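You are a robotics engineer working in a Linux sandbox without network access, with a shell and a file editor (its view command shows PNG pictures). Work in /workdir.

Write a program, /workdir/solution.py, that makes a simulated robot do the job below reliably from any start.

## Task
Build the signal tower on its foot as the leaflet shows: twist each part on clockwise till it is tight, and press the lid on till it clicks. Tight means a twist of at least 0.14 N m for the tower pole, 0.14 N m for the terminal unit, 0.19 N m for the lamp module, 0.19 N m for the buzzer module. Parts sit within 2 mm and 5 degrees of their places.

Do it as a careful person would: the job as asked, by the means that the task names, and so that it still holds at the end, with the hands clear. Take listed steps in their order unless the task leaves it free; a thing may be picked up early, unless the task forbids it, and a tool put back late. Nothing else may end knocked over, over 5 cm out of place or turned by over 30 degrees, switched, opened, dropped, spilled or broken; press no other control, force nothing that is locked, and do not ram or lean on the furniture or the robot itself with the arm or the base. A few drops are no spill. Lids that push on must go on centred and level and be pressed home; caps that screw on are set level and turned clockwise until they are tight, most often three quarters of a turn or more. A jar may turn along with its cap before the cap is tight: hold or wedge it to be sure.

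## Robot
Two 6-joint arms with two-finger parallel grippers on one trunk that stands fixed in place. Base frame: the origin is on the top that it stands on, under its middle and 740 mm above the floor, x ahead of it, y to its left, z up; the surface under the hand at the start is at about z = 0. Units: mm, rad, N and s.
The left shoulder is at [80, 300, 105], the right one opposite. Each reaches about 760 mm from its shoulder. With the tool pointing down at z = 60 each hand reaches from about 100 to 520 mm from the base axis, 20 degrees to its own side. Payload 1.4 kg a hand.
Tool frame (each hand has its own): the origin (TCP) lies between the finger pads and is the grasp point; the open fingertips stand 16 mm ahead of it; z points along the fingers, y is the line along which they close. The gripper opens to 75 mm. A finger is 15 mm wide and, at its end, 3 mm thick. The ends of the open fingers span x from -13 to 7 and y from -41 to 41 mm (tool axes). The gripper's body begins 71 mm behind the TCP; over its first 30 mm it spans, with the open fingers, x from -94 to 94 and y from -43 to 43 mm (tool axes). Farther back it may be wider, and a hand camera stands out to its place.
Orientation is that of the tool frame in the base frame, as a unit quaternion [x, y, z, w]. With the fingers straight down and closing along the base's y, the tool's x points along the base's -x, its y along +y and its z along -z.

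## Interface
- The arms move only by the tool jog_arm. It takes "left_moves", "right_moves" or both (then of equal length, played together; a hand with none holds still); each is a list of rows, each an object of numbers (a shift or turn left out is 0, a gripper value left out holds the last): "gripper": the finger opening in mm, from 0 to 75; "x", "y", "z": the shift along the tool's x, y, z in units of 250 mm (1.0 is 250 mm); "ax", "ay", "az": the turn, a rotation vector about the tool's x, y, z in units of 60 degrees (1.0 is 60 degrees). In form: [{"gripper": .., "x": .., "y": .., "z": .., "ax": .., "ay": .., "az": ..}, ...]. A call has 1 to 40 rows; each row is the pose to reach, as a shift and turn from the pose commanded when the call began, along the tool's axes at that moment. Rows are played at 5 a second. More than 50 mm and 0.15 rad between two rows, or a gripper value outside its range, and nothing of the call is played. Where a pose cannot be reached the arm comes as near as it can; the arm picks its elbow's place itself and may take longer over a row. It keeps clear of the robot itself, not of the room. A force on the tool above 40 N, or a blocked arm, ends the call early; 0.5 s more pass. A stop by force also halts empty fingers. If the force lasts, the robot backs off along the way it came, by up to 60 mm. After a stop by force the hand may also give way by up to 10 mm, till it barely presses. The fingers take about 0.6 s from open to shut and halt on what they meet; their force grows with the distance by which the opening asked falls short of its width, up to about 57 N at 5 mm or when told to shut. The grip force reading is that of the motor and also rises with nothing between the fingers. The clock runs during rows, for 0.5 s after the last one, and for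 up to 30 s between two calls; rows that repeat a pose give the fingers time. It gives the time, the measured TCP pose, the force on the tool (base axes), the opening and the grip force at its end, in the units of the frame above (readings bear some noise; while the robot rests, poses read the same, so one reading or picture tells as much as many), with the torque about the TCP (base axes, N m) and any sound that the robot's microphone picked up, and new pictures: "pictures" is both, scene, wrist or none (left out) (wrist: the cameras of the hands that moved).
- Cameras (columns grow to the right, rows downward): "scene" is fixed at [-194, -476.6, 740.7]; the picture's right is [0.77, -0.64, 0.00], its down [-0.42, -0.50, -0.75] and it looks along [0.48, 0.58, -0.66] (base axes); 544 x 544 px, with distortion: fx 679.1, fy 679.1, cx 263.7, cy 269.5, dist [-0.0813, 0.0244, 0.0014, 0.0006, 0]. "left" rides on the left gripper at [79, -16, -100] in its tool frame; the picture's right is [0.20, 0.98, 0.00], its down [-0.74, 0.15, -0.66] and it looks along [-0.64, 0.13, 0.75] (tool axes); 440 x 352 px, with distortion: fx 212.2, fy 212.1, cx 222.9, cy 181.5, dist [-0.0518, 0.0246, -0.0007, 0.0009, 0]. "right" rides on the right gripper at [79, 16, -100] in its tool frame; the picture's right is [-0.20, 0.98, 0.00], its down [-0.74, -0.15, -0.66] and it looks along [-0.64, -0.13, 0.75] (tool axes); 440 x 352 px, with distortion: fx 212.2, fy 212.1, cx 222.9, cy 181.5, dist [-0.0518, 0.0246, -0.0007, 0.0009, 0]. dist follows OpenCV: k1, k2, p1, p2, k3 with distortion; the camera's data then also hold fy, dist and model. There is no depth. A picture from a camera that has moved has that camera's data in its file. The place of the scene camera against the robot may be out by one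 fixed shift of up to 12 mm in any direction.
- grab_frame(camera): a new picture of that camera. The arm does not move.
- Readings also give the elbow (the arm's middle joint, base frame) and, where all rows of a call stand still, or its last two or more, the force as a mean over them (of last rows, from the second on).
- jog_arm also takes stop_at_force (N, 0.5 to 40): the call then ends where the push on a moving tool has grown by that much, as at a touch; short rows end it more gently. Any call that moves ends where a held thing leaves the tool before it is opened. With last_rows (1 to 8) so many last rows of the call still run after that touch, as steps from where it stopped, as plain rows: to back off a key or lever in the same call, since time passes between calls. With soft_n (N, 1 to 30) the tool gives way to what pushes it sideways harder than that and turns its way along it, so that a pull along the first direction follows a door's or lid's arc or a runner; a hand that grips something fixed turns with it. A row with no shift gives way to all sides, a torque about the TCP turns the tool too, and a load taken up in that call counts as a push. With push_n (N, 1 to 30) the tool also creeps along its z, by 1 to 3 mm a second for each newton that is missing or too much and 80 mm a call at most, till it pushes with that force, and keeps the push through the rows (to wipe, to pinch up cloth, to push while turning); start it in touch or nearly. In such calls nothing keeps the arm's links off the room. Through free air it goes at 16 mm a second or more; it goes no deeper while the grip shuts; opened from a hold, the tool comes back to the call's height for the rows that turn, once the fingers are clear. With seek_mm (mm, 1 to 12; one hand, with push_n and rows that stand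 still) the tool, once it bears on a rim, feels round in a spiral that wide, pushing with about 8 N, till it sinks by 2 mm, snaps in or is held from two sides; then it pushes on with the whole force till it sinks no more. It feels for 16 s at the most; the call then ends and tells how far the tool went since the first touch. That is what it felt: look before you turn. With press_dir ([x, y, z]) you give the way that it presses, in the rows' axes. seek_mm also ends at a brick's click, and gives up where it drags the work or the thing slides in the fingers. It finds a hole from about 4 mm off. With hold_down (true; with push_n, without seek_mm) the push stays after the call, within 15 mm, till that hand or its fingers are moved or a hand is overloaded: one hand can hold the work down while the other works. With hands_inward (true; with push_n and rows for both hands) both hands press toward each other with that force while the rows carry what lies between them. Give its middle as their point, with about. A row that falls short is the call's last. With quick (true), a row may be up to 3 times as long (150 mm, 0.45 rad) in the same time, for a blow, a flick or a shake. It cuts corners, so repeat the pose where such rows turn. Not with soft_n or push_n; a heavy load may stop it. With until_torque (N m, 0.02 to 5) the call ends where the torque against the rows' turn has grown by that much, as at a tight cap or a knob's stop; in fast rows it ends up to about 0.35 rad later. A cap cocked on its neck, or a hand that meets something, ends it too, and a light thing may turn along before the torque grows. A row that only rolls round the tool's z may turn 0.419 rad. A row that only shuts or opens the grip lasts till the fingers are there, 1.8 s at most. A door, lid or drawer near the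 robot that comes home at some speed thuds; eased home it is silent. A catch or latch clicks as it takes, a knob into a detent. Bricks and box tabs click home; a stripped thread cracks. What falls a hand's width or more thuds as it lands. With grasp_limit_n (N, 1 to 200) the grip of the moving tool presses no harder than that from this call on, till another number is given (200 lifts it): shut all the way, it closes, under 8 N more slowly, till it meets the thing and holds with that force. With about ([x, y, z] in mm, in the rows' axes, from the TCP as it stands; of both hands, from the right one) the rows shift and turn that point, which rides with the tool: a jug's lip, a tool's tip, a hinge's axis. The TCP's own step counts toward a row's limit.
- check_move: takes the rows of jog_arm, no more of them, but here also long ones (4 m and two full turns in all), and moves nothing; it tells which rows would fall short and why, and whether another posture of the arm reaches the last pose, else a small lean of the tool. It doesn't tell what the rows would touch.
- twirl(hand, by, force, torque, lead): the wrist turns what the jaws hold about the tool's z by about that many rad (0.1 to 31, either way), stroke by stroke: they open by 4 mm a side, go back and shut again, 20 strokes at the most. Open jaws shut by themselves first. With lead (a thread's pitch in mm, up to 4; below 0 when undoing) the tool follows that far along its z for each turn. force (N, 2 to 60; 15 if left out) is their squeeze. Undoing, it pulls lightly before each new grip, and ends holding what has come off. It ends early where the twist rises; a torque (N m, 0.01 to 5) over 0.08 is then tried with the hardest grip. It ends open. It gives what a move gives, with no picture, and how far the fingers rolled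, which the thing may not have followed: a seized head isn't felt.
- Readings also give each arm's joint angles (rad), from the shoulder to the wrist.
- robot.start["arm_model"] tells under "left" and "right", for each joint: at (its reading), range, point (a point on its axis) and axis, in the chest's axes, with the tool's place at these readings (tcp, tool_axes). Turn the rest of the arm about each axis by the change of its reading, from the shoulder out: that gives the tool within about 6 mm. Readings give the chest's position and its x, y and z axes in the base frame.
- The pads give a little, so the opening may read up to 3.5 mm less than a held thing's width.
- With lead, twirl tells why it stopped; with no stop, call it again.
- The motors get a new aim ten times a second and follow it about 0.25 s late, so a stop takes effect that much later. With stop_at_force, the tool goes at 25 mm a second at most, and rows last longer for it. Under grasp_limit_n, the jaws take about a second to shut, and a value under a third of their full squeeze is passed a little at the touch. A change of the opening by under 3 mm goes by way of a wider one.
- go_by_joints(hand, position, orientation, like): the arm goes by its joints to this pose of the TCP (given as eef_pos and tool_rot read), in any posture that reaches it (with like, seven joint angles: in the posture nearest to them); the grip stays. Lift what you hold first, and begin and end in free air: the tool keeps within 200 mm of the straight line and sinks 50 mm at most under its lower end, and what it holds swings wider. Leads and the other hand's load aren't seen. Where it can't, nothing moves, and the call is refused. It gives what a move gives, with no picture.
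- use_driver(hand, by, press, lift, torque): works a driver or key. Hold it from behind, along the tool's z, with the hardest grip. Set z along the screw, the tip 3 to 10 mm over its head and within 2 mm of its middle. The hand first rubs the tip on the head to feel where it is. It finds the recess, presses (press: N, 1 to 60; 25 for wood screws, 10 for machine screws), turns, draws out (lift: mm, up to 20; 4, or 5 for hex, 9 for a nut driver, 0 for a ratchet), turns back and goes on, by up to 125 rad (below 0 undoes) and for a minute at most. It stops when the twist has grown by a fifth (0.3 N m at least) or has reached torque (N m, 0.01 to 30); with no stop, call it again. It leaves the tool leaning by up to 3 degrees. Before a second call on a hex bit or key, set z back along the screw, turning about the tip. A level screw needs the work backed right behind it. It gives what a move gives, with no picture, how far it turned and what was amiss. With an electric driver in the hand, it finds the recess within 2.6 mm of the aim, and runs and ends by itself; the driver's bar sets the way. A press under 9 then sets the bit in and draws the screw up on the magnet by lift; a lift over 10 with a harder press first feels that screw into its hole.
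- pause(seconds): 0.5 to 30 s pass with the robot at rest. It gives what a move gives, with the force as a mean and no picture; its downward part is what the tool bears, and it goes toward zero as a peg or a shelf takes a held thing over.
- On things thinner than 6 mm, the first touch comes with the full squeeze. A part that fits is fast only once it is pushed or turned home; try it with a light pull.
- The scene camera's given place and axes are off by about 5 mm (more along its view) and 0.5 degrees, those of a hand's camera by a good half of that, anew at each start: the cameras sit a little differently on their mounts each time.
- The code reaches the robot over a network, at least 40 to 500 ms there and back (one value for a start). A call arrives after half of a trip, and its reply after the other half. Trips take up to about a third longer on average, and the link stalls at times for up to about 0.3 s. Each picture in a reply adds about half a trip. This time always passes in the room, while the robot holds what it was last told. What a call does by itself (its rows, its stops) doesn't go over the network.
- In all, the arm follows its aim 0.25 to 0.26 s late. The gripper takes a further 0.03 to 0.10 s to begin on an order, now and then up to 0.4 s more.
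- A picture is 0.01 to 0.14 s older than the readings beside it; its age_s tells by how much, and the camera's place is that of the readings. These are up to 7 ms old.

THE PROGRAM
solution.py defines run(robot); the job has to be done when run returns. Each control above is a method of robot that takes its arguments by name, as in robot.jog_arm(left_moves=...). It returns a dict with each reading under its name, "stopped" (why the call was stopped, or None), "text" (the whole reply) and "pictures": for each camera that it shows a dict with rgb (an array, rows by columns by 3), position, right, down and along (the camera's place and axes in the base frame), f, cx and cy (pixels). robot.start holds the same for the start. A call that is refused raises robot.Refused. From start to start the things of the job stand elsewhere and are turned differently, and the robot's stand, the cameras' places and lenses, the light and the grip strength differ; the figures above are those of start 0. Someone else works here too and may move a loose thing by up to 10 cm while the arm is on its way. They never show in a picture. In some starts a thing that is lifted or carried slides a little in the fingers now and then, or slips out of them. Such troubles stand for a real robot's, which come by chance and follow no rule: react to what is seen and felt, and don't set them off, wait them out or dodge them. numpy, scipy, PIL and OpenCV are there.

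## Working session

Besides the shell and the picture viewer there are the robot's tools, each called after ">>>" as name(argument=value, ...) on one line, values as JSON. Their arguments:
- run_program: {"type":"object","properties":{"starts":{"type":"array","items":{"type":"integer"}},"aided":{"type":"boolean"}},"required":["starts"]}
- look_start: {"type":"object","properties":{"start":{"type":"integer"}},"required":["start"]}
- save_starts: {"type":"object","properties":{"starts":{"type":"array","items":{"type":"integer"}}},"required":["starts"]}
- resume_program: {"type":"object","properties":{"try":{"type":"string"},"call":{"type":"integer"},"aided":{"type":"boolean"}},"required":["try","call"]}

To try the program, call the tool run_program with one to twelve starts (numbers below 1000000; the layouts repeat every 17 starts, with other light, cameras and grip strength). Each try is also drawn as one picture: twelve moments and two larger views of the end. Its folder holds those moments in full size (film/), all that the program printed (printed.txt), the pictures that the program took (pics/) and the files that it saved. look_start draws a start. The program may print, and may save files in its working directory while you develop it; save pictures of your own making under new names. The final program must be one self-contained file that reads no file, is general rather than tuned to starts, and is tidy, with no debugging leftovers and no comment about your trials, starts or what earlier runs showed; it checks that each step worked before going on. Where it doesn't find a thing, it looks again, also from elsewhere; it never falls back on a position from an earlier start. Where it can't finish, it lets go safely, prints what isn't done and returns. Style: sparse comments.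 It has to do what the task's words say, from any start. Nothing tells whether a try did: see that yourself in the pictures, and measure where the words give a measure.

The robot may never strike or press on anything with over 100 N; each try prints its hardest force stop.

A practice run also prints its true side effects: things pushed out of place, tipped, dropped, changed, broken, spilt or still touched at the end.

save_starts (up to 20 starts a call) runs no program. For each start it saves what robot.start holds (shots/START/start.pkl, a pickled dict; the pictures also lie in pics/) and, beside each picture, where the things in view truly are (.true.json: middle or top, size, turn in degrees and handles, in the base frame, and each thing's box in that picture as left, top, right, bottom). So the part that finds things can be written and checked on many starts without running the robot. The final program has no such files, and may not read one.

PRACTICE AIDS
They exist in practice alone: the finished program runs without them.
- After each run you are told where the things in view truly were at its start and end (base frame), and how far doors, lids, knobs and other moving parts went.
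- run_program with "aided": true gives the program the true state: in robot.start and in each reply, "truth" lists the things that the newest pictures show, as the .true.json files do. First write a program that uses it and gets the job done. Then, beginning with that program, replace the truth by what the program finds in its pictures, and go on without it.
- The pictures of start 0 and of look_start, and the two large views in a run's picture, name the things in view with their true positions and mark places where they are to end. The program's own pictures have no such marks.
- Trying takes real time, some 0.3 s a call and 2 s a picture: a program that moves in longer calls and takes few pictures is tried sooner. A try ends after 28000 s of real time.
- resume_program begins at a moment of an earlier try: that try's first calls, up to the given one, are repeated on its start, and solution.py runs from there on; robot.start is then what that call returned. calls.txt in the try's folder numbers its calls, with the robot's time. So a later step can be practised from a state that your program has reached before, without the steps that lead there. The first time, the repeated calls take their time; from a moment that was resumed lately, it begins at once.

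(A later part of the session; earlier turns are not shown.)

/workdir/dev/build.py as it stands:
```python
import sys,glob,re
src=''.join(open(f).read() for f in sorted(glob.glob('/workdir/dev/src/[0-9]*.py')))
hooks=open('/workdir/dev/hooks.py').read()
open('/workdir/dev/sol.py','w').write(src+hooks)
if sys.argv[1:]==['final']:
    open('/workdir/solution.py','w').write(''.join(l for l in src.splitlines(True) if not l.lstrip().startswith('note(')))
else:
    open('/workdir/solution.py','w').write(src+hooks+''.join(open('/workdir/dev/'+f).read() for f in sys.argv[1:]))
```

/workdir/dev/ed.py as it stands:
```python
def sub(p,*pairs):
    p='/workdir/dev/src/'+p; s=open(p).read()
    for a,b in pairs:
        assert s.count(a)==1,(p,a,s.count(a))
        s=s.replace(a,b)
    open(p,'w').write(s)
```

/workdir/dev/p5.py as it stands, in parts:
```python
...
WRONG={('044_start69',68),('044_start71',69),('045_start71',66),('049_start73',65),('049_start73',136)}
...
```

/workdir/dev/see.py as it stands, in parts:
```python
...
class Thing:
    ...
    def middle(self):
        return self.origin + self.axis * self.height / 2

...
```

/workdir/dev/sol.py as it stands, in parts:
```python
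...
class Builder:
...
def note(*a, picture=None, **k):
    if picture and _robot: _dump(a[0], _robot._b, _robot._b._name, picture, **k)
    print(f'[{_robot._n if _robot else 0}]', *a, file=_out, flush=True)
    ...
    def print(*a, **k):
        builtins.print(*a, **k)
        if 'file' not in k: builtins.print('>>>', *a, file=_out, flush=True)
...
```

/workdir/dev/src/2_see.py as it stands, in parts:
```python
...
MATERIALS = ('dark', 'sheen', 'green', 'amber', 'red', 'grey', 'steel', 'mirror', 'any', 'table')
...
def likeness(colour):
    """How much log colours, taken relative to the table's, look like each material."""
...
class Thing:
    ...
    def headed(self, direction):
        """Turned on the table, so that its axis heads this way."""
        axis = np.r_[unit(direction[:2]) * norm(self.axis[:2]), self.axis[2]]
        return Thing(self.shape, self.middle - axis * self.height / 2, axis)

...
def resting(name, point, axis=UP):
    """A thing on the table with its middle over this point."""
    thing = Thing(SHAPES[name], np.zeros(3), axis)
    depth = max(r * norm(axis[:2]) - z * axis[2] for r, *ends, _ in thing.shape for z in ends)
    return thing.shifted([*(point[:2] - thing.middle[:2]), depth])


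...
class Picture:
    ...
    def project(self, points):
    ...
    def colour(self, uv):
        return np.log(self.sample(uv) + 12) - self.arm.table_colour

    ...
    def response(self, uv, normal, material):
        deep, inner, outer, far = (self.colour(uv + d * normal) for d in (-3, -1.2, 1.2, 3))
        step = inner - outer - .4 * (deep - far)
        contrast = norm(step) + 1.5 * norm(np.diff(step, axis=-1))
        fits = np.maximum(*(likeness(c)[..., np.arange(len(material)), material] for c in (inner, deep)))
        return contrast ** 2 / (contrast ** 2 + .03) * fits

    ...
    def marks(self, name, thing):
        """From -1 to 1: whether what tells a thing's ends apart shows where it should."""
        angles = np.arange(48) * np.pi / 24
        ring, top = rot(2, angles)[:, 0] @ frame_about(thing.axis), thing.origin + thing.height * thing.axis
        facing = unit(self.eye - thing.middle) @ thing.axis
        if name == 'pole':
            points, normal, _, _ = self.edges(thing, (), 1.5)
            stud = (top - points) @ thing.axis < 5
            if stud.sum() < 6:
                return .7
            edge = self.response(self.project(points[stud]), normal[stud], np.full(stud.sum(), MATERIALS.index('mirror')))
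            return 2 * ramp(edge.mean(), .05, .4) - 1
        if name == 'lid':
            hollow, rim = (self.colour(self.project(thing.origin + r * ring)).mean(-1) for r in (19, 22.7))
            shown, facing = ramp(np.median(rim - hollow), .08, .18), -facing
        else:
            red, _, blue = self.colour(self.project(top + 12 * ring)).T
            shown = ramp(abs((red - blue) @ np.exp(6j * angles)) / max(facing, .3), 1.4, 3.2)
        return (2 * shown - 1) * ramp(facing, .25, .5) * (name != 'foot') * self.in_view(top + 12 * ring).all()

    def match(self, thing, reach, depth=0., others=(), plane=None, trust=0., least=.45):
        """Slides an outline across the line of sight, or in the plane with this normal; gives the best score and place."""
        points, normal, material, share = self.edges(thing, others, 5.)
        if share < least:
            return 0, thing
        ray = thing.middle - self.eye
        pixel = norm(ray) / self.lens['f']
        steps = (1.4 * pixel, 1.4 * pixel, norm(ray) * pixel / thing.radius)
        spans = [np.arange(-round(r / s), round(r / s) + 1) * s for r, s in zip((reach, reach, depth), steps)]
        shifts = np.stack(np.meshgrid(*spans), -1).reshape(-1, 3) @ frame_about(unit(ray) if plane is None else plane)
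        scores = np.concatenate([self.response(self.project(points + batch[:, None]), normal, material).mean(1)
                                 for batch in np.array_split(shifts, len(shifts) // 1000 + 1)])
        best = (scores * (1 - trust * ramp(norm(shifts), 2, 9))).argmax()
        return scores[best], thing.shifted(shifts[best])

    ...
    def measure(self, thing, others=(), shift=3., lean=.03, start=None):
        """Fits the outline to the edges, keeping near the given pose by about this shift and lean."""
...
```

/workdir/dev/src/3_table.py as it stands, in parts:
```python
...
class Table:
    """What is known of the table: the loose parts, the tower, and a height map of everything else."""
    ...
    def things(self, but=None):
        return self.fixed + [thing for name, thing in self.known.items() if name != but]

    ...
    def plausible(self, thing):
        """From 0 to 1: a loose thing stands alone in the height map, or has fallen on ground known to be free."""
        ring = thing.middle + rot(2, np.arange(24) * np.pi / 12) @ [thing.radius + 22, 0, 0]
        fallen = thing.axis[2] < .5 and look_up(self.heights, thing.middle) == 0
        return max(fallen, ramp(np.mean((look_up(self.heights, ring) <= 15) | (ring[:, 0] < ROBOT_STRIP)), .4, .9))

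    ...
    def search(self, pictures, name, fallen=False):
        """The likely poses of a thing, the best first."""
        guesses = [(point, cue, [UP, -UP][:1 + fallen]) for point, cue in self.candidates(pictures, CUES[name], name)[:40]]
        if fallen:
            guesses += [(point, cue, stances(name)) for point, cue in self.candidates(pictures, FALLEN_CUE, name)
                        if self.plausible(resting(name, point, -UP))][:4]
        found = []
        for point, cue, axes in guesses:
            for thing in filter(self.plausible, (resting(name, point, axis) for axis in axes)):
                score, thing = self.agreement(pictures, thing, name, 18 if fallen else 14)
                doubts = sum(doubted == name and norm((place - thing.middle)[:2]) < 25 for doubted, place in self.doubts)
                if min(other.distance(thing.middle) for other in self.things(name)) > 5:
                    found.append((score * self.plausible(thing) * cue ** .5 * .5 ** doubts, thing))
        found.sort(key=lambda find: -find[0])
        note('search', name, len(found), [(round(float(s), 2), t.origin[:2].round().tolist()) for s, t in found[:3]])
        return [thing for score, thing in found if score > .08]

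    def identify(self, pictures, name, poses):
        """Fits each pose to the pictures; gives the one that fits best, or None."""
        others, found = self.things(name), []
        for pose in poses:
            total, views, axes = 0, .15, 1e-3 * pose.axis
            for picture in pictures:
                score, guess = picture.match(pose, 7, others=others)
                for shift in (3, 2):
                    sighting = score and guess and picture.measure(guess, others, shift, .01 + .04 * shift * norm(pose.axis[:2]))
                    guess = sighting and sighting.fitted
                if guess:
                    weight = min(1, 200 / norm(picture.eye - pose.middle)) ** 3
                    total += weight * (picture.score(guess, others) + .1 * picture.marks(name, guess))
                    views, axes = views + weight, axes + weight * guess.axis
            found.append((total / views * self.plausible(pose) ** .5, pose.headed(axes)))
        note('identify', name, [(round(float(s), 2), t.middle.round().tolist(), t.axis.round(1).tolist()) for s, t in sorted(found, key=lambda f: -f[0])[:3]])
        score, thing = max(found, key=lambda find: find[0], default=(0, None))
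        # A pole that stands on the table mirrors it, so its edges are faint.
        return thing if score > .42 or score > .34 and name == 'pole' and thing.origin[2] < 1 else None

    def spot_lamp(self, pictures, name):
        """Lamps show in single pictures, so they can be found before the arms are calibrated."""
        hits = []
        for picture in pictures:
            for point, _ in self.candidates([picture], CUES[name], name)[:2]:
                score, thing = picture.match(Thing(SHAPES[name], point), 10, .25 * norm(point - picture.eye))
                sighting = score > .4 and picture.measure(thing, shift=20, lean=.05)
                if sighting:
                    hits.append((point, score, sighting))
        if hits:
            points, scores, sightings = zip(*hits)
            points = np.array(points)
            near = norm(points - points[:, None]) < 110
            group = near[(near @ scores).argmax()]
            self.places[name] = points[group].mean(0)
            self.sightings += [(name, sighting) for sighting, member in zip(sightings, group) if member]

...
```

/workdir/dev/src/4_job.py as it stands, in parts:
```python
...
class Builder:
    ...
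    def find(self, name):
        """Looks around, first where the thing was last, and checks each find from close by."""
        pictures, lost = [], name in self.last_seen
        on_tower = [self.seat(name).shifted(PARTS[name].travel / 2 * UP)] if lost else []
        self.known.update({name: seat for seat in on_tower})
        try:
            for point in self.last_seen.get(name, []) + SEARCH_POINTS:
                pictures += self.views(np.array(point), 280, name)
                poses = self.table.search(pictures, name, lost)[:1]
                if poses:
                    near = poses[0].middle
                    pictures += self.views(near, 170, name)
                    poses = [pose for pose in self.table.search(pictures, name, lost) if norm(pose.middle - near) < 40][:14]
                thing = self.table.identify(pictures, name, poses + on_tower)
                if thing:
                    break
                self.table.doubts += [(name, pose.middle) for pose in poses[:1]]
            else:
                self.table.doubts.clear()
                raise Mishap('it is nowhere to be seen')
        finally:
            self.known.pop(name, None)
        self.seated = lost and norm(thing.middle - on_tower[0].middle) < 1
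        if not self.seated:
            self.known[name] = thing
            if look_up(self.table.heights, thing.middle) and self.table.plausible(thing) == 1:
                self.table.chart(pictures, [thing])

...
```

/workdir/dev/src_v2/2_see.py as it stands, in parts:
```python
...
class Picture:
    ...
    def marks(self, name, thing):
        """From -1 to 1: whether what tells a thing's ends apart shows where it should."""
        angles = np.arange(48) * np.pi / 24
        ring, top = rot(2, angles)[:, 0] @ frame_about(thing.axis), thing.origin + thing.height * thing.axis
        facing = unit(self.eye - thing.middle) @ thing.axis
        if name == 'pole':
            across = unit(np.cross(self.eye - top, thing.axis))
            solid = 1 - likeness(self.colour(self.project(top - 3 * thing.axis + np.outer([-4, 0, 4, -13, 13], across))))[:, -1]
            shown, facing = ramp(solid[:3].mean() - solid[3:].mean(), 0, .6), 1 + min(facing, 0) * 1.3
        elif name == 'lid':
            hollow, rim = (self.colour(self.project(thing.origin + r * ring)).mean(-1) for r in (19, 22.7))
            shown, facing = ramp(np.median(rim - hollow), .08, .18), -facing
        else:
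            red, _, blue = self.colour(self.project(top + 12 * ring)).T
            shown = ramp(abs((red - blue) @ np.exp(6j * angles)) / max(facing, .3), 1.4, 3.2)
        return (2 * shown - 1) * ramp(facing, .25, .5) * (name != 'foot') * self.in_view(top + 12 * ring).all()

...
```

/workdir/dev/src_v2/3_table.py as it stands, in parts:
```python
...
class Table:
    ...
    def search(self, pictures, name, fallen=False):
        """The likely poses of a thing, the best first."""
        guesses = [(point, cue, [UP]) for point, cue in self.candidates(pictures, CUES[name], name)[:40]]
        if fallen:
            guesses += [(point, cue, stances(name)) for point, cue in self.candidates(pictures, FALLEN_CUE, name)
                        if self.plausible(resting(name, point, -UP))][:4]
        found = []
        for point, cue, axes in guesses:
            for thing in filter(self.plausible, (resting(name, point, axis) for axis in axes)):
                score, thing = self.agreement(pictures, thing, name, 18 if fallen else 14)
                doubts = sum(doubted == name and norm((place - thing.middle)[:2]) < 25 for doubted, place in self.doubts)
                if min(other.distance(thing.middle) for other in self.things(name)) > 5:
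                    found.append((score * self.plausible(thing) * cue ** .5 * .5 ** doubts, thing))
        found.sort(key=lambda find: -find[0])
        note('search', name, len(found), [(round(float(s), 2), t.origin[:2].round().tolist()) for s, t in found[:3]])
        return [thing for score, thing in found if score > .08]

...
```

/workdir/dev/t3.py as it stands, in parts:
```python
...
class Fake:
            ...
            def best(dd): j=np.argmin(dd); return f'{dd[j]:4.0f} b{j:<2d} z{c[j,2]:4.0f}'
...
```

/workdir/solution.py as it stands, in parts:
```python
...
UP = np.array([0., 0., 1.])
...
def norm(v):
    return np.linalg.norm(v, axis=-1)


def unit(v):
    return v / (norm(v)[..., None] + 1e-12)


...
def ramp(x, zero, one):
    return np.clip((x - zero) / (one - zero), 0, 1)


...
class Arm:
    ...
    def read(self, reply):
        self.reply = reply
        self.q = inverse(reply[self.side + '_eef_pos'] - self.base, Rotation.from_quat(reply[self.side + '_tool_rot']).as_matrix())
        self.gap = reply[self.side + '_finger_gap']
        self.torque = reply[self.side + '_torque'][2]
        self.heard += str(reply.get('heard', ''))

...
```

```bash
cd /workdir/dev; python3 - <<'EOF'
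from ed import sub
sub('2_see.py',("""            points, normal, _, _ = self.edges(thing, (), 1.5)
            stud = (top - points) @ thing.axis < 5
            if stud.sum() < 6:
                return .7
            edge = self.response(self.project(points[stud]), normal[stud], np.full(stud.sum(), MATERIALS.index('mirror')))
            return 2 * ramp(edge.mean(), .05, .4) - 1
        if name == 'lid':
""","""            across = unit(np.cross(self.eye - top, thing.axis))
            solid = 1 - likeness(self.colour(self.project(top - 3 * thing.axis + np.outer([-4, 0, 4, -13, 13], across))))[:, -1]
            shown, facing = ramp(solid[:3].mean() - solid[3:].mean(), 0, .6), 1 + min(facing, 0) * 1.3
        elif name == 'lid':
"""),
("""    def match(self, thing, reach,""","""    def stud(self, pole):
        \"\"\"From -1 to 1: whether there are edges where the pole's stud should be.\"\"\"
        points, normal, _, _ = self.edges(pole, (), 1.5)
        end = (points - pole.origin) @ pole.axis > pole.height - 5
        if end.sum() < 6:
            return .7
        edges = self.response(self.project(points[end]), normal[end], np.full(end.sum(), MATERIALS.index('mirror')))
        return 2 * ramp(edges.mean(), .05, .4) - 1

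    def match(self, thing, reach,"""))
src=open('src/3_table.py').read()
a=src.index('    def identify('); b=src.index('    def spot_lamp(')
src=src[:a]+'''    def best_fit(self, pictures, name, poses, marks):
        """Fits each pose to the pictures; gives the score and pose of the one that fits best."""
        others, found = self.things(name), []
        for pose in poses:
            total, views, axes = 0, .15, 1e-3 * pose.axis
            for picture in pictures:
                score, guess = picture.match(pose, 7, others=others)
                for shift in (3, 2):
                    sighting = score and guess and picture.measure(guess, others, shift, .01 + .04 * shift * norm(pose.axis[:2]))
                    guess = sighting and sighting.fitted
                if guess:
                    weight = min(1, 200 / norm(picture.eye - pose.middle)) ** 3
                    total += weight * (picture.score(guess, others) + .1 * marks(picture, guess))
                    views, axes = views + weight, axes + weight * guess.axis
            found.append((total / views * self.plausible(pose) ** .5, pose.headed(axes)))
        note('identify', name, [(round(float(s), 2), t.middle.round().tolist(), t.axis.round(1).tolist()) for s, t in sorted(found, key=lambda f: -f[0])[:3]])
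        return max(found, key=lambda find: find[0], default=(0, None))

    def identify(self, pictures, name, poses):
        score, thing = self.best_fit(pictures, name, poses, lambda picture, guess: picture.marks(name, guess))
        # A pole that stands on the table mirrors it, so its edges are faint.
        return thing if score > .42 or score > .34 and name == 'pole' and thing.origin[2] < 1 else None

    def right_way_round(self, pictures, pole):
        """The pole's outline is much the same either way round, so its stud decides."""
        turned = resting('pole', pole.middle - 4 * pole.axis, -pole.axis)
        return self.best_fit(pictures, 'pole', [pole, turned], Picture.stud)[1]

'''+src[b:]
open('src/3_table.py','w').write(src)
sub('3_table.py',("guesses = [(point, cue, [UP, -UP][:1 + fallen]) for","guesses = [(point, cue, [UP]) for"))
sub('4_job.py',("""        if not self.seated:
            self.known[name] = thing
            if look_up""","""        if not self.seated:
            self.known[name] = thing = self.table.right_way_round(pictures, thing) if lost and name == 'pole' else thing
            if look_up"""))
EOF
cd /workdir; python3 dev/build.py; cp dev/final_v2.py solution.py; cd dev; cat > p8.py <<'EOF'
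from p5 import *
m={0:[],90:[],180:[]}
T=sol.Table.__new__(sol.Table); T.plausible=lambda t:1
for run,n,P,others,mid,true,t in cases:
    T.things=lambda but=None: others
    wrong=(run,n) in WRONG or t['tilt']==180
    found=sol.resting('pole',mid,-true if wrong else true)
    turned=sol.resting('pole',found.middle-4*found.axis,-found.axis)
    s=[T.best_fit(P,'pole',[x],sol.Picture.stud)[0] for x in (found,turned)]
    r=T.right_way_round(P,found)
    m[t['tilt']].append((round((s[0]-s[1])*(-1 if wrong else 1),3),int(wrong),round(float(r.axis@true),1),round(norm((r.middle-t['centre'])[:2]))))
for k in m: print(k,[tuple(map(float,x)) for x in sorted(m[k])[:9]])
EOF
python3 p8.py
```

```text
0 [(0.014, 0.0, 1.0, 4.0), (0.055, 0.0, 1.0, 2.0), (0.073, 0.0, 1.0, 15.0), (0.073, 0.0, 1.0, 17.0), (0.076, 0.0, 1.0, 15.0), (0.077, 0.0, 1.0, 15.0), (0.087, 0.0, 1.0, 14.0), (0.09, 0.0, 1.0, 4.0), (0.091, 0.0, 1.0, 3.0)]
90 [(-0.001, 1.0, -1.0, 11.0), (0.011, 1.0, 1.0, 5.0), (0.026, 0.0, 1.0, 4.0), (0.069, 1.0, 1.0, 4.0), (0.087, 0.0, 1.0, 3.0), (0.119, 0.0, 1.0, 2.0), (0.13, 1.0, 1.0, 2.0), (0.133, 0.0, 1.0, 2.0), (0.138, 0.0, 1.0, 4.0)]
180 [(0.026, 1.0, 1.0, 4.0), (0.028, 1.0, 1.0, 4.0), (0.05, 1.0, 1.0, 7.0), (0.053, 1.0, 1.0, 4.0)]
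```

```bash
cd /workdir; cat dev/c5.py; python3 dev/build.py c5.py
```

```text
_set_on = Builder.set_on
def _s(b, name, arc):
    if name in b._todo:
        b._todo.remove(name); arm = b.arm; rng = b._rng
        b.rest(arm.other)
        goal = arm.holding(arm.held, b.seat(name), arc.spin, HOVER)
        path = subdivide(np.r_[[arm.q], b.table.route(arm, goal, arm.gap)], .7)
        k = int(rng.uniform(0, .9) * len(path)) + 1
        if k > 1: arm.move(path[1:k])
        arm.play(list(path[k:k + 3]) or [None], min(75, width(arm.held) + 6)); arm.play([None] * 10); arm.grip(0)
        note('dropped', name, k, len(path), arm.tool(arm.q)[0], truth(b, name))
        raise Mishap('FORCED DROP')
    return _set_on(b, name, arc)
Builder.set_on = _s
_init = Builder.__init__
def _i(b, robot):
    _init(b, robot); b._rng = np.random.default_rng(int(abs(robot.start['left_eef_pos'][0]) * 10))
    b._todo = list(b._rng.choice(list(PARTS), 4, replace=False))
Builder.__init__ = _i
_rescue = Builder.plan_rescue
def _r(b, name, shake):
    thing = b.known[name]
    if abs(thing.axis[2]) < .5 and name not in b.__dict__.setdefault('_ends', []):
        b._ends.append(name)
        pick = cheapest([b.best_pick(name, thing, arm, grip_by_ends(name, side, deep)) for arm in b.arms for side in (1, -1) for deep in (b._rng.choice([0, 10]),)])
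        note('forced ends', pick.cost, pick.grip.middle)
        if np.isfinite(pick.cost): return pick
    return _rescue(b, name, shake)
Builder.plan_rescue = _r
_insist = Builder.insist
Builder.insist = lambda b, name, step, attempts=6: _insist(b, name, step, attempts)
SEARCH_POINTS = SEARCH_POINTS[1:3] + SEARCH_POINTS[6:8]
```

>>> run_program(starts=[73,71,69,66], aided=true)

```text
start 73: the program ran to its end; ended at 487 s after 170 calls; force stops 0; side effects: none; picture: runs/050_start73/film.png
truly, at the start (base frame, mm): tower pole middle [181.0, -69.0, 30.0], turned -115.0 degrees; terminal unit middle [221.0, 58.0, 21.0], turned -106.0 degrees; lamp module middle [303.0, -70.0, 21.0], turned 169.0 degrees; lamp module middle [190.0, 284.0, 21.0], turned -102.0 degrees; lamp module middle [350.0, 34.0, 21.0], turned 43.0 degrees; buzzer module middle [299.0, 300.0, 21.0], turned -63.0 degrees; tower lid middle [426.0, 221.0, 8.0], turned -38.0 degrees; small maze ring middle [456.0, -261.0, 9.0], turned -30.0 degrees; brass nut middle [445.0, -400.0, 8.0], turned -90.0 degrees; clear cover middle [295.0, -380.0, 22.0], turned -70.0 degrees; cover rest middle [295.0, -380.0, 6.0], turned -90.0 degrees; leaflet middle [587.0, 303.0, 133.0], turned -90.0 degrees; leaflet middle [591.0, -630.0, 133.0], turned -90.0 degrees; ring binder middle [530.0, 670.0, 159.0], turned -90.0 degrees
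truly, at the end (base frame, mm): tower pole middle [70.0, -29.0, 13.0], turned -90.0 degrees; terminal unit middle [221.0, 58.0, 21.0], turned -106.0 degrees; lamp module middle [303.0, -70.0, 21.0], turned 169.0 degrees; lamp module middle [190.0, 284.0, 21.0], turned -102.0 degrees; lamp module middle [350.0, 34.0, 21.0], turned 43.0 degrees; buzzer module middle [299.0, 300.0, 21.0], turned -63.0 degrees; tower lid middle [426.0, 221.0, 8.0], turned -38.0 degrees; clear cover middle [295.0, -380.0, 22.0], turned -70.0 degrees; cover rest middle [295.0, -380.0, 6.0], turned -90.0 degrees; small maze ring middle [456.0, -261.0, 9.0], turned -30.0 degrees; brass nut middle [448.0, -398.0, 8.0], turned -92.0 degrees; leaflet middle [587.0, 303.0, 133.0], turned -90.0 degrees
pole: FORCED DROP
pole: no hand can reach it
pole: no hand can reach it
pole: it has been moved
pole: the fingers missed it
pole: it is nowhere to be seen
Not done: pole, terminal unit, green lamp, amber lamp, red lamp, buzzer, lid

start 71: the program ran to its end; ended at 1614 s after 613 calls; force stops 0; side effects: none; picture: runs/050_start71/film.png
truly, at the start (base frame, mm): tower pole middle [191.0, -192.0, 30.0], turned 122.0 degrees; terminal unit middle [184.0, 54.0, 21.0], turned 99.0 degrees; lamp module middle [255.0, -115.0, 21.0], turned 100.0 degrees; lamp module middle [295.0, 291.0, 21.0], turned 135.0 degrees; lamp module middle [120.0, -72.0, 21.0], turned -46.0 degrees; buzzer module middle [372.0, 84.0, 21.0], turned -136.0 degrees; tower lid middle [256.0, 144.0, 8.0], turned -108.0 degrees; small maze ring middle [456.0, -411.0, 9.0], turned -30.0 degrees; ring binder middle [530.0, 520.0, 159.0], turned -90.0 degrees; clear cover middle [295.0, -530.0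, 22.0], turned -70.0 degrees; cover rest middle [295.0, -530.0, 6.0], turned -90.0 degrees; brass nut middle [445.0, -550.0, 8.0], turned -90.0 degrees; leaflet middle [537.0, -30.0, 133.0], turned -95.0 degrees
truly, at the end (base frame, mm): tower pole middle [300.0, 20.0, 44.0], turned -28.0 degrees; terminal unit middle [300.0, 20.0, 85.0], turned -70.0 degrees; lamp module middle [300.0, 20.0, 122.0], turned 74.0 degrees; lamp module middle [120.0, -72.0, 21.0], turned -46.0 degrees; buzzer module middle [372.0, 84.0, 21.0], turned -136.0 degrees; tower lid middle [256.0, 144.0, 8.0], turned -108.0 degrees; clear cover middle [295.0, -530.0, 22.0], turned -70.0 degrees; cover rest middle [295.0, -530.0, 6.0], turned -90.0 degrees; small maze ring middle [456.0, -411.0, 9.0], turned -30.0 degrees; brass nut middle [445.0, -550.0, 8.0], turned -90.0 degrees; ring binder middle [530.0, 520.0, 159.0], turned -90.0 degrees
pole: FORCED DROP
terminal unit: FORCED DROP
amber lamp: it is not where it was
amber lamp: FORCED DROP
amber lamp: it is nowhere to be seen
amber lamp: it is nowhere to be seen
amber lamp: it is nowhere to be seen
amber lamp: it is nowhere to be seen
Not done: amber lamp, red lamp, buzzer, lid

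start 69: the program ran to its end; ended at 1533 s after 528 calls; force stops 0; side effects: none; picture: runs/050_start69/film.png
truly, at the start (base frame, mm): tower pole middle [295.0, 113.0, 30.0], turned 90.0 degrees; terminal unit middle [399.0, 113.0, 21.0], turned -137.0 degrees; lamp module middle [381.0, -103.0, 21.0], turned 7.0 degrees; lamp module middle [307.0, 273.0, 21.0], turned -107.0 degrees; lamp module middle [176.0, -68.0, 21.0], turned 80.0 degrees; buzzer module middle [296.0, 17.0, 21.0], turned -41.0 degrees; tower lid middle [278.0, -200.0, 8.0], turned 53.0 degrees; ring binder middle [530.0, 420.0, 159.0], turned -90.0 degrees; leaflet middle [569.0, -128.0, 133.0], turned -86.0 degrees; small maze ring middle [456.0, -511.0, 9.0], turned -30.0 degrees; clear cover middle [295.0, -630.0, 22.0], turned -70.0 degrees
truly, at the end (base frame, mm): tower pole middle [300.0, -80.0, 44.0], turned 93.0 degrees; terminal unit middle [300.0, -80.0, 85.0], turned -36.0 degrees; lamp module middle [-21.0, -114.0, 21.0], turned 71.0 degrees; lamp module middle [307.0, 273.0, 21.0], turned -107.0 degrees; lamp module middle [176.0, -68.0, 21.0], turned 80.0 degrees; buzzer module middle [296.0, 17.0, 21.0], turned -41.0 degrees; tower lid middle [278.0, -200.0, 8.0], turned 53.0 degrees; clear cover middle [295.0, -630.0, 22.0], turned -70.0 degrees; cover rest middle [295.0, -630.0, 6.0], turned -90.0 degrees; small maze ring middle [456.0, -511.0, 9.0], turned -30.0 degrees; ring binder middle [530.0, 420.0, 159.0], turned -90.0 degrees; brass nut middle [445.0, -650.0, 8.0], turned -90.0 degrees; leaflet middle [569.0, -128.0, 133.0], turned -86.0 degrees
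pole: FORCED DROP
pole: it is nowhere to be seen
green lamp: FORCED DROP
green lamp: it is nowhere to be seen
green lamp: it has slid in the fingers
green lamp: stopped in row 6 (right hand): the held thing left the tool; the commanded pose is now the measured one
green lamp: it is nowhere to be seen
green lamp: it is nowhere to be seen
Not done: green lamp, amber lamp, red lamp, buzzer, lid

start 66: the program ran to its end; ended at 1366 s after 626 calls; force stops 0; side effects: none; picture: runs/050_start66/film.png
truly, at the start (base frame, mm): tower pole middle [225.0, -207.0, 30.0], turned 63.0 degrees; terminal unit middle [391.0, -9.0, 21.0], turned -109.0 degrees; lamp module middle [288.0, -70.0, 21.0], turned -156.0 degrees; lamp module middle [335.0, 154.0, 21.0], turned 4.0 degrees; lamp module middle [145.0, 91.0, 21.0], turned 12.0 degrees; buzzer module middle [156.0, -10.0, 21.0], turned -73.0 degrees; tower lid middle [338.0, 231.0, 8.0], turned -1.0 degrees; small maze ring middle [456.0, -411.0, 9.0], turned -30.0 degrees; ring binder middle [530.0, 520.0, 159.0], turned -90.0 degrees; clear cover middle [295.0, -530.0, 22.0], turned -70.0 degrees; cover rest middle [295.0, -530.0, 6.0], turned -90.0 degrees; brass nut middle [445.0, -550.0, 8.0], turned -90.0 degrees; leaflet middle [576.0, 35.0, 133.0], turned -92.0 degrees
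truly, at the end (base frame, mm): terminal unit middle [300.0, 20.0, 85.0], turned -29.0 degrees; lamp module middle [300.0, 20.0, 122.0], turned -1.0 degrees; lamp module middle [300.0, 20.0, 158.0], turned -33.0 degrees; lamp module middle [300.0, 20.0, 194.0], turned -35.0 degrees; buzzer module middle [300.0, 20.0, 230.0], turned -136.0 degrees; tower lid middle [300.0, 20.0, 254.0], turned -39.0 degrees; clear cover middle [295.0, -530.0, 22.0], turned -70.0 degrees; cover rest middle [295.0, -530.0, 6.0], turned -90.0 degrees; small maze ring middle [456.0, -411.0, 9.0], turned -30.0 degrees; brass nut middle [445.0, -550.0, 8.0], turned -90.0 degrees; ring binder middle [530.0, 520.0, 159.0], turned -90.0 degrees
pole: FORCED DROP
green lamp: FORCED DROP
red lamp: FORCED DROP
buzzer: FORCED DROP
The tower is built.
```

```bash
cd /workdir; cp dev/final_v2.py solution.py; grep -n -E "dropped|search amber|identify amber" runs/050_start71/notes.txt | cut -c1-260 | head -30; echo; grep -n -E "dropped|identify|rescue|forced|follow green|put away|locate green" runs/050_start69/notes.txt | cut -c1-240 | tail -32
```

```text
2:[38] search amber lamp 5 [(0.37, [294.0, 293.0]), (0.05, [447.0, -396.0]), (0.03, [477.0, -435.0])]
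16:[54] dropped pole 11 34 [ 240.74 -153.41  114.98] | true [184.0, -188.0, 13.0] yaw 120.0 tilt 90
122:[238] dropped terminal unit 19 21 [295.03  18.05 129.49] | true [220.0, -58.0, 21.0] yaw 88.0 tilt 180
226:[441] search amber lamp 73 [(0.37, [306.0, 357.0]), (0.35, [307.0, 358.0]), (0.33, [307.0, 357.0])]
229:[445] search amber lamp 73 [(0.33, [307.0, 358.0]), (0.33, [306.0, 357.0]), (0.3, [306.0, 357.0])]
230:[445] identify amber lamp [(0.6, [306.0, 357.0, 20.0], [0.0, -0.0, 1.0]), (0.6, [306.0, 357.0, 20.0], [0.0, -0.0, 1.0]), (0.6, [307.0, 358.0, 20.0], [0.0, -0.0, 1.0])]
237:[458] dropped amber lamp 14 20 [346.82  84.81 231.68] | true [300.0, 20.0, 122.0] yaw 74.0 tilt 0
241:[466] search amber lamp 72 [(0.14, [12.0, -178.0]), (0.14, [-8.0, -174.0]), (0.12, [28.0, -142.0])]
245:[471] search amber lamp 73 [(0.11, [174.0, 391.0]), (0.11, [159.0, 393.0]), (0.11, [150.0, 369.0])]
246:[471] identify amber lamp [(0.0, [302.0, 20.0, 158.0], [0.0, 0.0, 1.0])]
250:[476] search amber lamp 73 [(0.08, [427.0, 480.0]), (0.07, [169.0, -320.0]), (0.07, [422.0, -10.0])]
253:[480] search amber lamp 73 [(0.07, [169.0, -320.0]), (0.07, [422.0, -10.0]), (0.07, [201.0, -324.0])]
254:[480] identify amber lamp [(0.0, [302.0, 20.0, 158.0], [0.0, 0.0, 1.0])]
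258:[485] search amber lamp 77 [(0.08, [428.0, -382.0]), (0.07, [461.0, -366.0]), (0.07, [423.0, -376.0])]
261:[489] search amber lamp 78 [(0.07, [508.0, -602.0]), (0.06, [449.0, -559.0]), (0.06, [168.0, -256.0])]
262:[489] identify amber lamp [(0.08, [302.0, 20.0, 158.0], [0.0, -0.0, 1.0])]
266:[494] search amber lamp 78 [(0.06, [449.0, -559.0]), (0.06, [168.0, -256.0]), (0.06, [463.0, -559.0])]
267:[494] identify amber lamp [(0.08, [302.0, 20.0, 158.0], [0.0, -0.0, 1.0])]
270:[498] search amber lamp 78 [(0.06, [449.0, -559.0]), (0.06, [168.0, -256.0]), (0.06, [463.0, -559.0])]
271:[498] identify amber lamp [(0.08, [302.0, 20.0, 158.0], [0.0, -0.0, 1.0])]
275:[505] search amber lamp 75 [(0.2, [144.0, -265.0]), (0.2, [110.0, -247.0]), (0.17, [135.0, -271.0])]
279:[510] search amber lamp 76 [(0.1, [455.0, 92.0]), (0.1, [455.0, 50.0]), (0.07, [139.0, -248.0])]
280:[510] identify amber lamp [(0.22, [302.0, 20.0, 158.0], [0.0, 0.0, 1.0])]
284:[515] search amber lamp 75 [(0.06, [461.0, -387.0]), (0.06, [139.0, -250.0]), (0.06, [453.0, -397.0])]
285:[515] identify amber lamp [(0.27, [302.0, 20.0, 158.0], [-0.0, 0.0, 1.0])]
289:[520] search amber lamp 77 [(0.06, [452.0, -397.0]), (0.06, [425.0, -342.0]), (0.05, [161.0, -276.0])]
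290:[520] identify amber lamp [(0.27, [302.0, 20.0, 158.0], [-0.0, 0.0, 1.0])]
294:[525] search amber lamp 77 [(0.06, [452.0, -397.0]), (0.06, [425.0, -342.0]), (0.06, [424.0, -235.0])]
295:[525] identify amber lamp [(0.27, [302.0, 20.0, 158.0], [-0.0, 0.0, 1.0])]
298:[529] search amber lamp 77 [(0.13, [83.0, 654.0]), (0.12, [99.0, 643.0]), (0.12, [93.0, 657.0])]

99:[161] identify pole [(0.46, [250.0, -334.0, 12.0], [-0.1, -1.0, 0.0]), (0.45, [252.0, -328.0, 12.0], [0.1, 1.0, 0.0]), (0.31, [254.0, -336.0, 12.0], [-0.4, -0.9, 0.0])]
100:[161] identify pole [(0.47, [250.0, -334.0, 12.0], [-0.1, -1.0, 0.0]), (0.37, [250.0, -330.0, 12.0], [0.1, 1.0, -0.0])]
101:[161] rescue pole right [-1.85  3.33 -3.14]
113:[186] put away pole 0 [ 160.   -185.     29.25] [0. 0. 1.] 0.2
123:[207] identify pole [(0.53, [161.0, -185.0, 29.0], [0.0, -0.0, 1.0]), (0.53, [161.0, -185.0, 29.0], [0.0, -0.0, 1.0]), (0.42, [161.0, -185.0, 29.0], [-0.0, -0.0, -1.0])]
124:[207] identify pole [(0.56, [161.0, -185.0, 29.0], [0.0, -0.0, 1.0]), (0.5, [161.0, -185.0, 29.0], [-0.0, -0.0, -1.0])]
221:[378] locate green lamp 0.67 [-0.   0.4 -0. ] [-0.  0. -0.] 1.0 | true [381.0, -103.0, 21.0] yaw 7.0 tilt 0
222:[380] locate green lamp 0.64 [-0.8  1.7  0.5] [-0.01  0.   -0.  ] 1.0 | true [381.0, -103.0, 21.0] yaw 7.0 tilt 0
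223:[385] follow green lamp [0.64 0.57] [ 1.3 -1.1 -0.2] [ 0.8 -0.7  0.2] [-0.4  0.3 -0. ] 48.7
225:[390] dropped green lamp 13 32 [ 334.14 -127.46  232.13] | true [294.0, -124.0, 24.0] yaw 37.0 tilt 168
233:[402] identify green lamp [(0.42, [298.0, -126.0, 20.0], [0.0, 0.0, -1.0]), (0.37, [298.0, -124.0, 25.0], [0.9, -0.4, 0.0]), (0.36, [296.0, -124.0, 25.0], [0.7, 0.8, 0.0])]
242:[413] identify green lamp [(0.41, [297.0, -125.0, 20.0], [0.0, 0.0, -1.0]), (0.37, [297.0, -125.0, 25.0], [0.9, -0.4, 0.0]), (0.36, [297.0, -123.0, 25.0], [0.7, 0.7, 0.0])]
246:[417] identify green lamp [(0.18, [302.0, -81.0, 122.0], [0.0, -0.0, 1.0])]
251:[422] identify green lamp [(0.18, [302.0, -81.0, 122.0], [0.0, -0.0, 1.0])]
255:[426] identify green lamp [(0.18, [302.0, -81.0, 122.0], [0.0, -0.0, 1.0])]
264:[438] identify green lamp [(0.45, [298.0, -126.0, 20.0], [0.0, 0.0, -1.0]), (0.38, [296.0, -124.0, 25.0], [0.3, 0.9, 0.0]), (0.37, [298.0, -124.0, 25.0], [0.7, 0.7, 0.0])]
265:[438] rescue green lamp right [-2.3   2.97 -1.47]
267:[440] locate green lamp 0.43 [-2.   4.5 -0.8] [0.   0.01 0.  ] -0.0 | true [294.0, -124.0, 24.0] yaw 37.0 tilt 168
268:[442] locate green lamp 0.51 [ 1.2  1.3 -0.3] [-0.01  0.    0.  ] -0.0 | true [294.0, -124.0, 24.0] yaw 37.0 tilt 168
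269:[446] follow green lamp [0.43 0.38] [ 0.2  2.4 -0.1] [0.  0.7 0.5] [0.1 0.3 0. ] 48.4
272:[449] follow green lamp [0.15 0.15] [ 0.1  8.6 -1.4] False False 43.1
274:[451] put away green lamp 0 [415.   205.    20.35] [-0. -0. -1.] 0.3
280:[461] identify green lamp [(0.13, [302.0, -81.0, 122.0], [0.0, -0.0, 1.0])]
285:[467] identify green lamp [(0.14, [302.0, -81.0, 122.0], [0.0, -0.0, 1.0])]
290:[472] identify green lamp [(0.17, [302.0, -81.0, 122.0], [-0.0, -0.0, 1.0])]
295:[477] identify green lamp [(0.17, [302.0, -81.0, 122.0], [-0.0, -0.0, 1.0])]
302:[485] identify green lamp [(0.17, [302.0, -81.0, 122.0], [-0.0, -0.0, 1.0])]
308:[493] identify green lamp [(0.2, [302.0, -81.0, 122.0], [0.0, 0.0, 1.0])]
316:[502] identify green lamp [(0.21, [302.0, -81.0, 122.0], [0.0, 0.0, 1.0])]
324:[511] identify green lamp [(0.21, [302.0, -81.0, 122.0], [0.0, -0.0, 1.0])]
329:[516] identify green lamp [(0.21, [302.0, -81.0, 122.0], [0.0, -0.0, 1.0])]
336:[524] identify green lamp [(0.21, [302.0, -81.0, 122.0], [0.0, -0.0, 1.0])]
```

View /workdir/runs/050_start71/film.png

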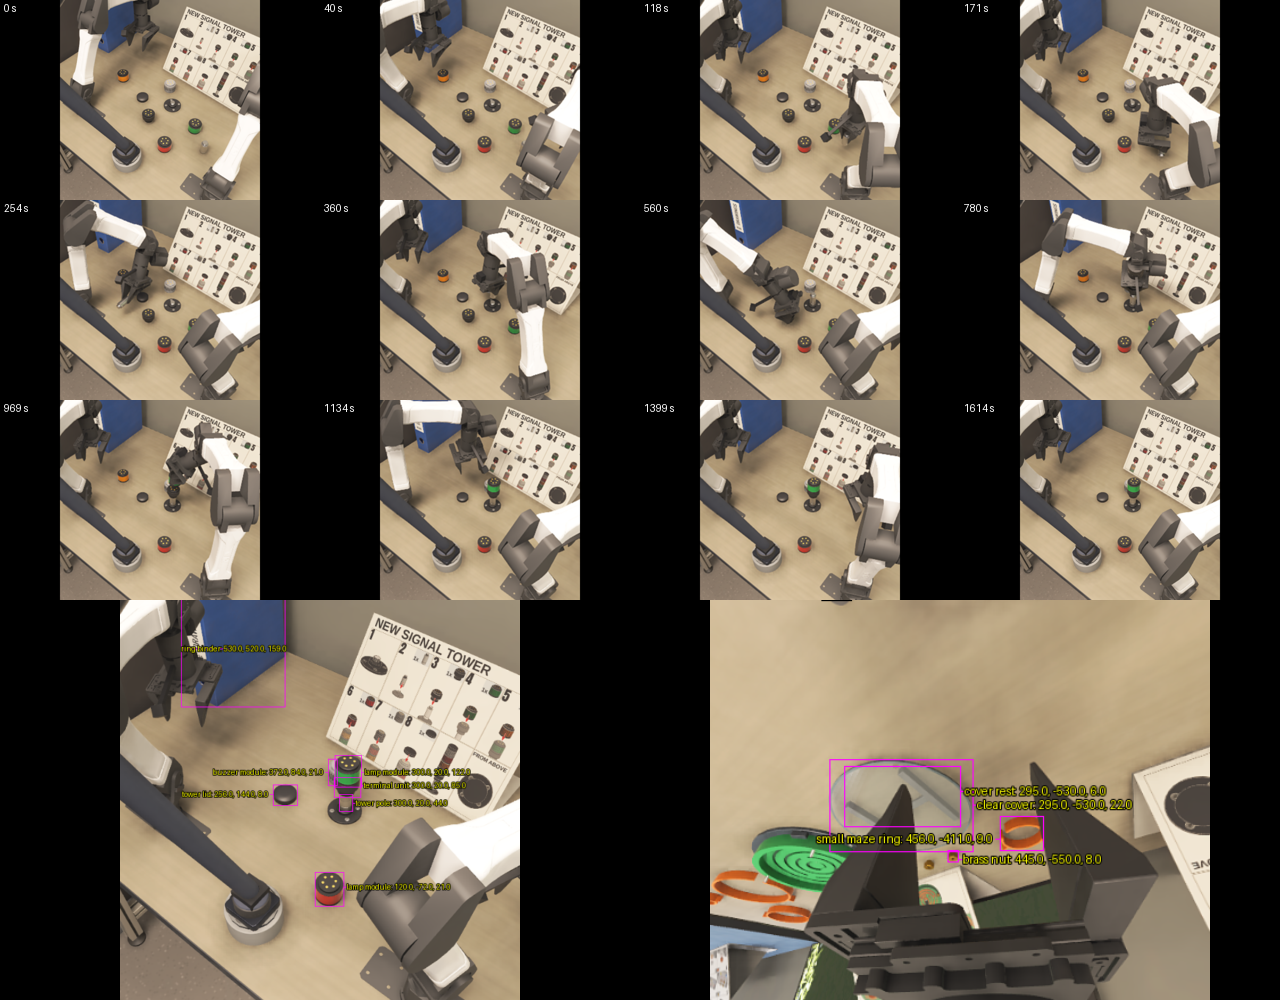

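```bash
cd /workdir; python3 dev/build.py final; grep -n -i -E "note\(|truth|pickle|open\(|start [0-9]|debug" solution.py; python3 -m pyflakes solution.py 2>&1 | head; wc solution.py; sed -n 1,250p solution.py
```

```text
python3.13: No module named pyflakes
 1436  9103 73777 solution.py
"""Builds the signal tower: finds the parts with the hand cameras, sets each on, and twists or presses it home."""
from collections import namedtuple
from contextlib import suppress

import cv2
import numpy as np
from scipy import ndimage
from scipy.spatial.distance import cdist
from scipy.spatial.transform import Rotation

UP = np.array([0., 0., 1.])


class Mishap(Exception):
    """A step did not work out."""


def rot(axis, angle):
    angle = np.asarray(angle, float)
    i, j = (axis + 1) % 3, (axis + 2) % 3
    R = np.zeros(angle.shape + (3, 3))
    R[..., axis, axis] = 1
    R[..., i, i] = R[..., j, j] = np.cos(angle)
    R[..., j, i], R[..., i, j] = np.sin(angle), -np.sin(angle)
    return R


def turn(vector):
    return Rotation.from_rotvec(vector).as_matrix()


def log_turn(R):
    return Rotation.from_matrix(R).as_rotvec()


def norm(v):
    return np.linalg.norm(v, axis=-1)


def unit(v):
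    return v / (norm(v)[..., None] + 1e-12)


def wrap(angle):
    return (angle + np.pi) % (2 * np.pi) - np.pi


def ramp(x, zero, one):
    return np.clip((x - zero) / (one - zero), 0, 1)


def frame_about(axis, near=(1e-4, 1, 0)):
    """Axes, as rows, whose z is the given direction and whose y is near the other one."""
    y = unit(np.cross(axis, np.cross(near, axis)))
    return np.array([np.cross(y, axis), y, axis])


# ---- The arms ----

# Links of the stretched-up arm, ending at shoulder, elbow, wrist pitch, wrist centre and TCP.
LINKS = np.array([[20, 0, 105], [0, 0, 264], [-60, 0, 245], [0, 0, 74], [44, 0, 166.3]])
JOINT_AXES = (2, 1, 1, 1, 0, 2)
LOWER = np.array([-2.55, -1.53, .46, -1.53, -1.53, -2.05])
UPPER = np.array([2.55, 2.05, 3.05, 1.53, 1.53, 2.05])
SAG = np.array([0, .24, .2, .3, 1., 0]) * 1e-4
# A moving joint trails its command by DROOP plus or minus FRICTION.
FRICTION = np.array([7.5, 14.5, 16, 14, 13, 11.5]) * 1e-3
DROOP = np.array([0, -1.5, -3.3, -.7, 0, 0]) * 1e-3
# Balls (x, y, z, radius) that cover the hand, in tool axes.
FINGER_BALLS = np.array([[-3, 1.5, 9, 9], [-8, 4, -8, 13], [-14, 7, -32, 19], [-12, 10, -55, 17], [-45, 10, -48, 19],
                         [-75, 10, -58, 16], [-97, 10, -62, 11]])
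BODY_BALLS = np.array([[-20, 22, -80, 28], [-20, -22, -80, 28], [-68, 22, -80, 28], [-68, -22, -80, 28], [-44, 0, -110, 32],
                       [-44, 0, -160, 34], [20, 8, -118, 8], [52, 12, -115, 8], [88, 17, -110, 18]])
FULL_GRIP = 200


def forward(q):
    """Joint frames and link ends, seen from the arm's base."""
    frames = [rot(2, q[..., 0])]
    for i in range(1, 6):
        frames.append(frames[-1] @ rot(JOINT_AXES[i], q[..., i]))
    return frames, np.cumsum([frames[i] @ link for i, link in zip((0, 1, 2, 3, 5), LINKS)], 0)


def inverse(p, R):
    wrist = p - R @ LINKS[4]
    swing = np.arctan2(wrist[..., 1], wrist[..., 0])
    M = rot(2, -swing) @ R
    pitch = np.arctan2(M[..., 0, 2], M[..., 2, 2]) % (2 * np.pi)
    out = norm(wrist[..., :2]) - LINKS[0, 0] - LINKS[3, 2] * np.sin(pitch)
    up = wrist[..., 2] - LINKS[0, 2] - LINKS[3, 2] * np.cos(pitch)
    a, b = norm(LINKS[1:3])
    bend = np.arccos(np.clip((out ** 2 + up ** 2 - a * a - b * b) / (2 * a * b), -1, 1))
    shoulder = np.arctan2(out, up) - np.arctan2(b * np.sin(bend), a + b * np.cos(bend))
    elbow = bend - np.arctan2(LINKS[2, 0], LINKS[2, 2])
    return np.stack([swing, shoulder, elbow, pitch - shoulder - elbow,
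                     -np.arcsin(np.clip(M[..., 1, 2], -1, 1)), np.arctan2(M[..., 1, 0], M[..., 1, 1])], -1)


def sag(q):
    frames, ends = forward(q)
    weight = ends[4] - frames[5] @ [45, 0, 90]
    return SAG * np.stack([(np.cross(UP, weight - ends[np.clip(i - 1, 0, 3)]) * frames[i][..., k]).sum(-1)
                           for i, k in enumerate(JOINT_AXES)], -1)


def subdivide(path, pace):
    """Splits a path of joint angles into rows of at most pace times 45 mm and 0.14 rad."""
    rows = [path[0]]
    for a, b in zip(path, path[1:]):
        frames, ends = forward(np.linspace(a, b, 9))
        turns = log_turn(frames[5][:-1].transpose(0, 2, 1) @ frames[5][1:])
        size = 8 * max(norm(np.diff(ends[4], axis=0)).max() / 45, norm(turns).max() / .14, abs(b - a).max() / 2)
        rows.extend(np.linspace(a, b, int(size / pace) + 2)[1:])
    return np.array(rows)


class Arm:
    def __init__(self, robot, side):
        self.robot, self.side = robot, side
        self.base = np.r_[np.add(robot.start['arm_model'][side]['point'][0], robot.start['chest position'])[:2], 0]
        self.inward = -np.sign(self.base[1])
        self.error = np.zeros(18)
        self.other = self.aim = self.held = self.home = self.table_colour = None
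        self.heard, self.barred, self.opened = '', [], 75
        self.read(robot.start)
        frames, ends = forward(self.q)
        data = robot.start['pictures'][side]
        self.mount = ((data['position'] - self.base - ends[4]) @ frames[5],
                      turn(log_turn(frames[5].T @ np.array([data['right'], data['down'], data['along']]).T)))

    def read(self, reply):
        self.reply = reply
        self.q = inverse(reply[self.side + '_eef_pos'] - self.base, Rotation.from_quat(reply[self.side + '_tool_rot']).as_matrix())
        self.gap = reply[self.side + '_finger_gap']
        self.torque = reply[self.side + '_torque'][2]
        self.heard += str(reply.get('heard', ''))

    def tool(self, q, error=None):
        """Where the tool truly is at these joint readings."""
        e = self.error if error is None else error
        frames, ends = forward(q + sag(q) + e[..., :6])
        lean = turn(e[..., 6:9])
        return (lean @ ends[4][..., None])[..., 0] + self.base + e[..., 9:12], lean @ frames[5]

    def camera(self, q, error=None):
        e = self.error if error is None else error
        p, R = self.tool(q, e)
        return p + (R @ (self.mount[0] + e[..., 15:])[..., None])[..., 0], R @ turn(e[..., 12:15]) @ self.mount[1]

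    def joints(self, p, R):
        lean = turn(self.error[6:9])
        q = inverse((p - self.base - self.error[9:12]) @ lean, lean.T @ R) - self.error[:6]
        return q - sag(q)

    def posture(self, reach, swing, height, heading, tilt):
        """Joint angles for a TCP given around the base; swing and heading count toward the other arm."""
        p = self.base + rot(2, swing * self.inward)[..., 0] * np.asarray(reach)[..., None] + np.multiply.outer(height, UP)
        return self.joints(p, rot(2, heading * self.inward) @ rot(1, np.pi - tilt))

    def holding(self, grip, thing, spin, lift=0.):
        """Joint angles that bring a grip (a thing in tool axes) to this thing, spun about its axis and lifted."""
        across = [0, 1, 0] if abs(thing.axis[2]) > .5 else np.cross(UP, thing.axis)
        R = frame_about(thing.axis, across).T @ rot(2, spin) @ frame_about(grip.axis)
        p = thing.origin + np.multiply.outer(lift, UP) - R @ grip.origin
        return self.joints(p, np.broadcast_to(R, p.shape + (3,)))

    def balls(self, q, gap, load=None):
        """Centres and radii of balls over the hand, its load and, as the last seven, the arm's links."""
        finger = FINGER_BALLS + [0, gap / 2, 0, 0]
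        hand = np.r_[finger, finger * [1, -1, 1, 1], BODY_BALLS * [1, self.inward, 1, 1]]
        if load:
            hand = np.r_[hand, [[*load.middle, load.bulk]]]
        p, R = self.tool(q)
        frames, ends = forward(q + self.error[:6])
        forearm = [ends[1] + frames[2] @ [-60, 0, z] for z in (50, 115, 180)]
        links = np.stack([ends[3] - 68 * frames[3][..., 0], ends[2], *forearm, ends[1], (ends[0] + 2 * ends[1]) / 3], -2)
        centres = np.concatenate([p[..., None, :] + hand[:, :3] @ np.swapaxes(R, -1, -2), links + self.base], -2)
        return centres, np.r_[hand[:, 3], 42, 45, 35, 35, 35, 45, 40]

    def set_aim(self):
        """Rows count from the pose last commanded, which is not known at the start or after a stop of either arm."""
        frames, ends = forward(self.q)
        self.aim = self.q
        with suppress(self.robot.Refused):
            self.read(self.robot.go_by_joints(hand=self.side, position=(ends[4] + self.base).tolist(),
                                              orientation=Rotation.from_matrix(frames[5]).as_quat().tolist(),
                                              like=list(map(float, self.reply[self.side + '_joint angles']))))

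    def play(self, path, fingers=None, **options):
        """Commands these joint angles in turn (None stands still); tells whether a stop on torque ended it."""
        if self.aim is None:
            self.set_aim()
        path = subdivide(np.array([self.aim, *(self.aim if q is None else np.clip(q, LOWER, UPPER) for q in path)]), 1)
        for first in range(0, len(path) - 1, 40):
            frames, ends = forward(path[first:first + 41])
            R, p = frames[5], ends[4]
            steps = np.c_[(p[1:] - p[0]) @ R[0] / 250, log_turn(R[0].T @ R[1:]) / np.radians(60)]
            rows = [dict(zip(('x', 'y', 'z', 'ax', 'ay', 'az'), step)) for step in steps.tolist()]
            if fingers is not None:
                rows[0]['gripper'] = float(fingers)
                self.opened = fingers or self.opened
            self.aim = None
            self.read(self.robot.jog_arm(**{self.side + '_moves': rows}, **options))
            stop = self.reply['stopped']
            if stop:
                self.other.aim = None
            if stop and 'torque grew' in stop:
                return True
            if stop or 'out of reach' in self.reply['text']:
                if 'held thing' not in str(stop):
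                    self.barred.append(self.q)
                raise Mishap(stop or 'the arm fell short')
        self.aim = path[-1]
        return False

    def move(self, waypoints, pace=.7, **options):
        """Follows the waypoints, leading each joint by its friction."""
        path = subdivide(np.r_[[self.q], waypoints], pace)
        path = path[1:] + DROOP + .85 * FRICTION * np.clip(np.diff(path, axis=0) / .001, -1, 1)
        return self.play([*path, path[-1]], **options)

    def reach(self, q, tolerance=.7):
        """Moves to a posture close by and creeps on until the readings agree with it."""
        self.move([q], .4)
        for _ in range(6):
            (p, R), (p_wanted, R_wanted) = self.tool(self.q), self.tool(q)
            if norm((p - p_wanted) * [1, 1, .5]) < tolerance and norm(log_turn(R @ R_wanted.T)[:2]) < .012 * tolerance:
                return
            error = q - self.q
            pulling = (self.aim - self.q - DROOP) * error > 0
            aim = np.where(pulling, self.aim + .8 * error, q + DROOP + .75 * FRICTION * np.sign(error))
            aim = np.clip(aim, q + DROOP - 2 * FRICTION, q + DROOP + 2 * FRICTION)
            self.play([np.where(abs(error) < .001, self.aim, aim)] * 2)

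    def grip(self, width, force=FULL_GRIP):
        self.play([None] * 3, width, grasp_limit_n=force)

    def release(self):
        self.play([self.q])
        self.grip(self.opened)

    def look(self):
        self.play([None], pictures='wrist')
        return Picture(self, self.reply['pictures'][self.side])


# ---- The things and how they look ----

def lamp(colour):
```

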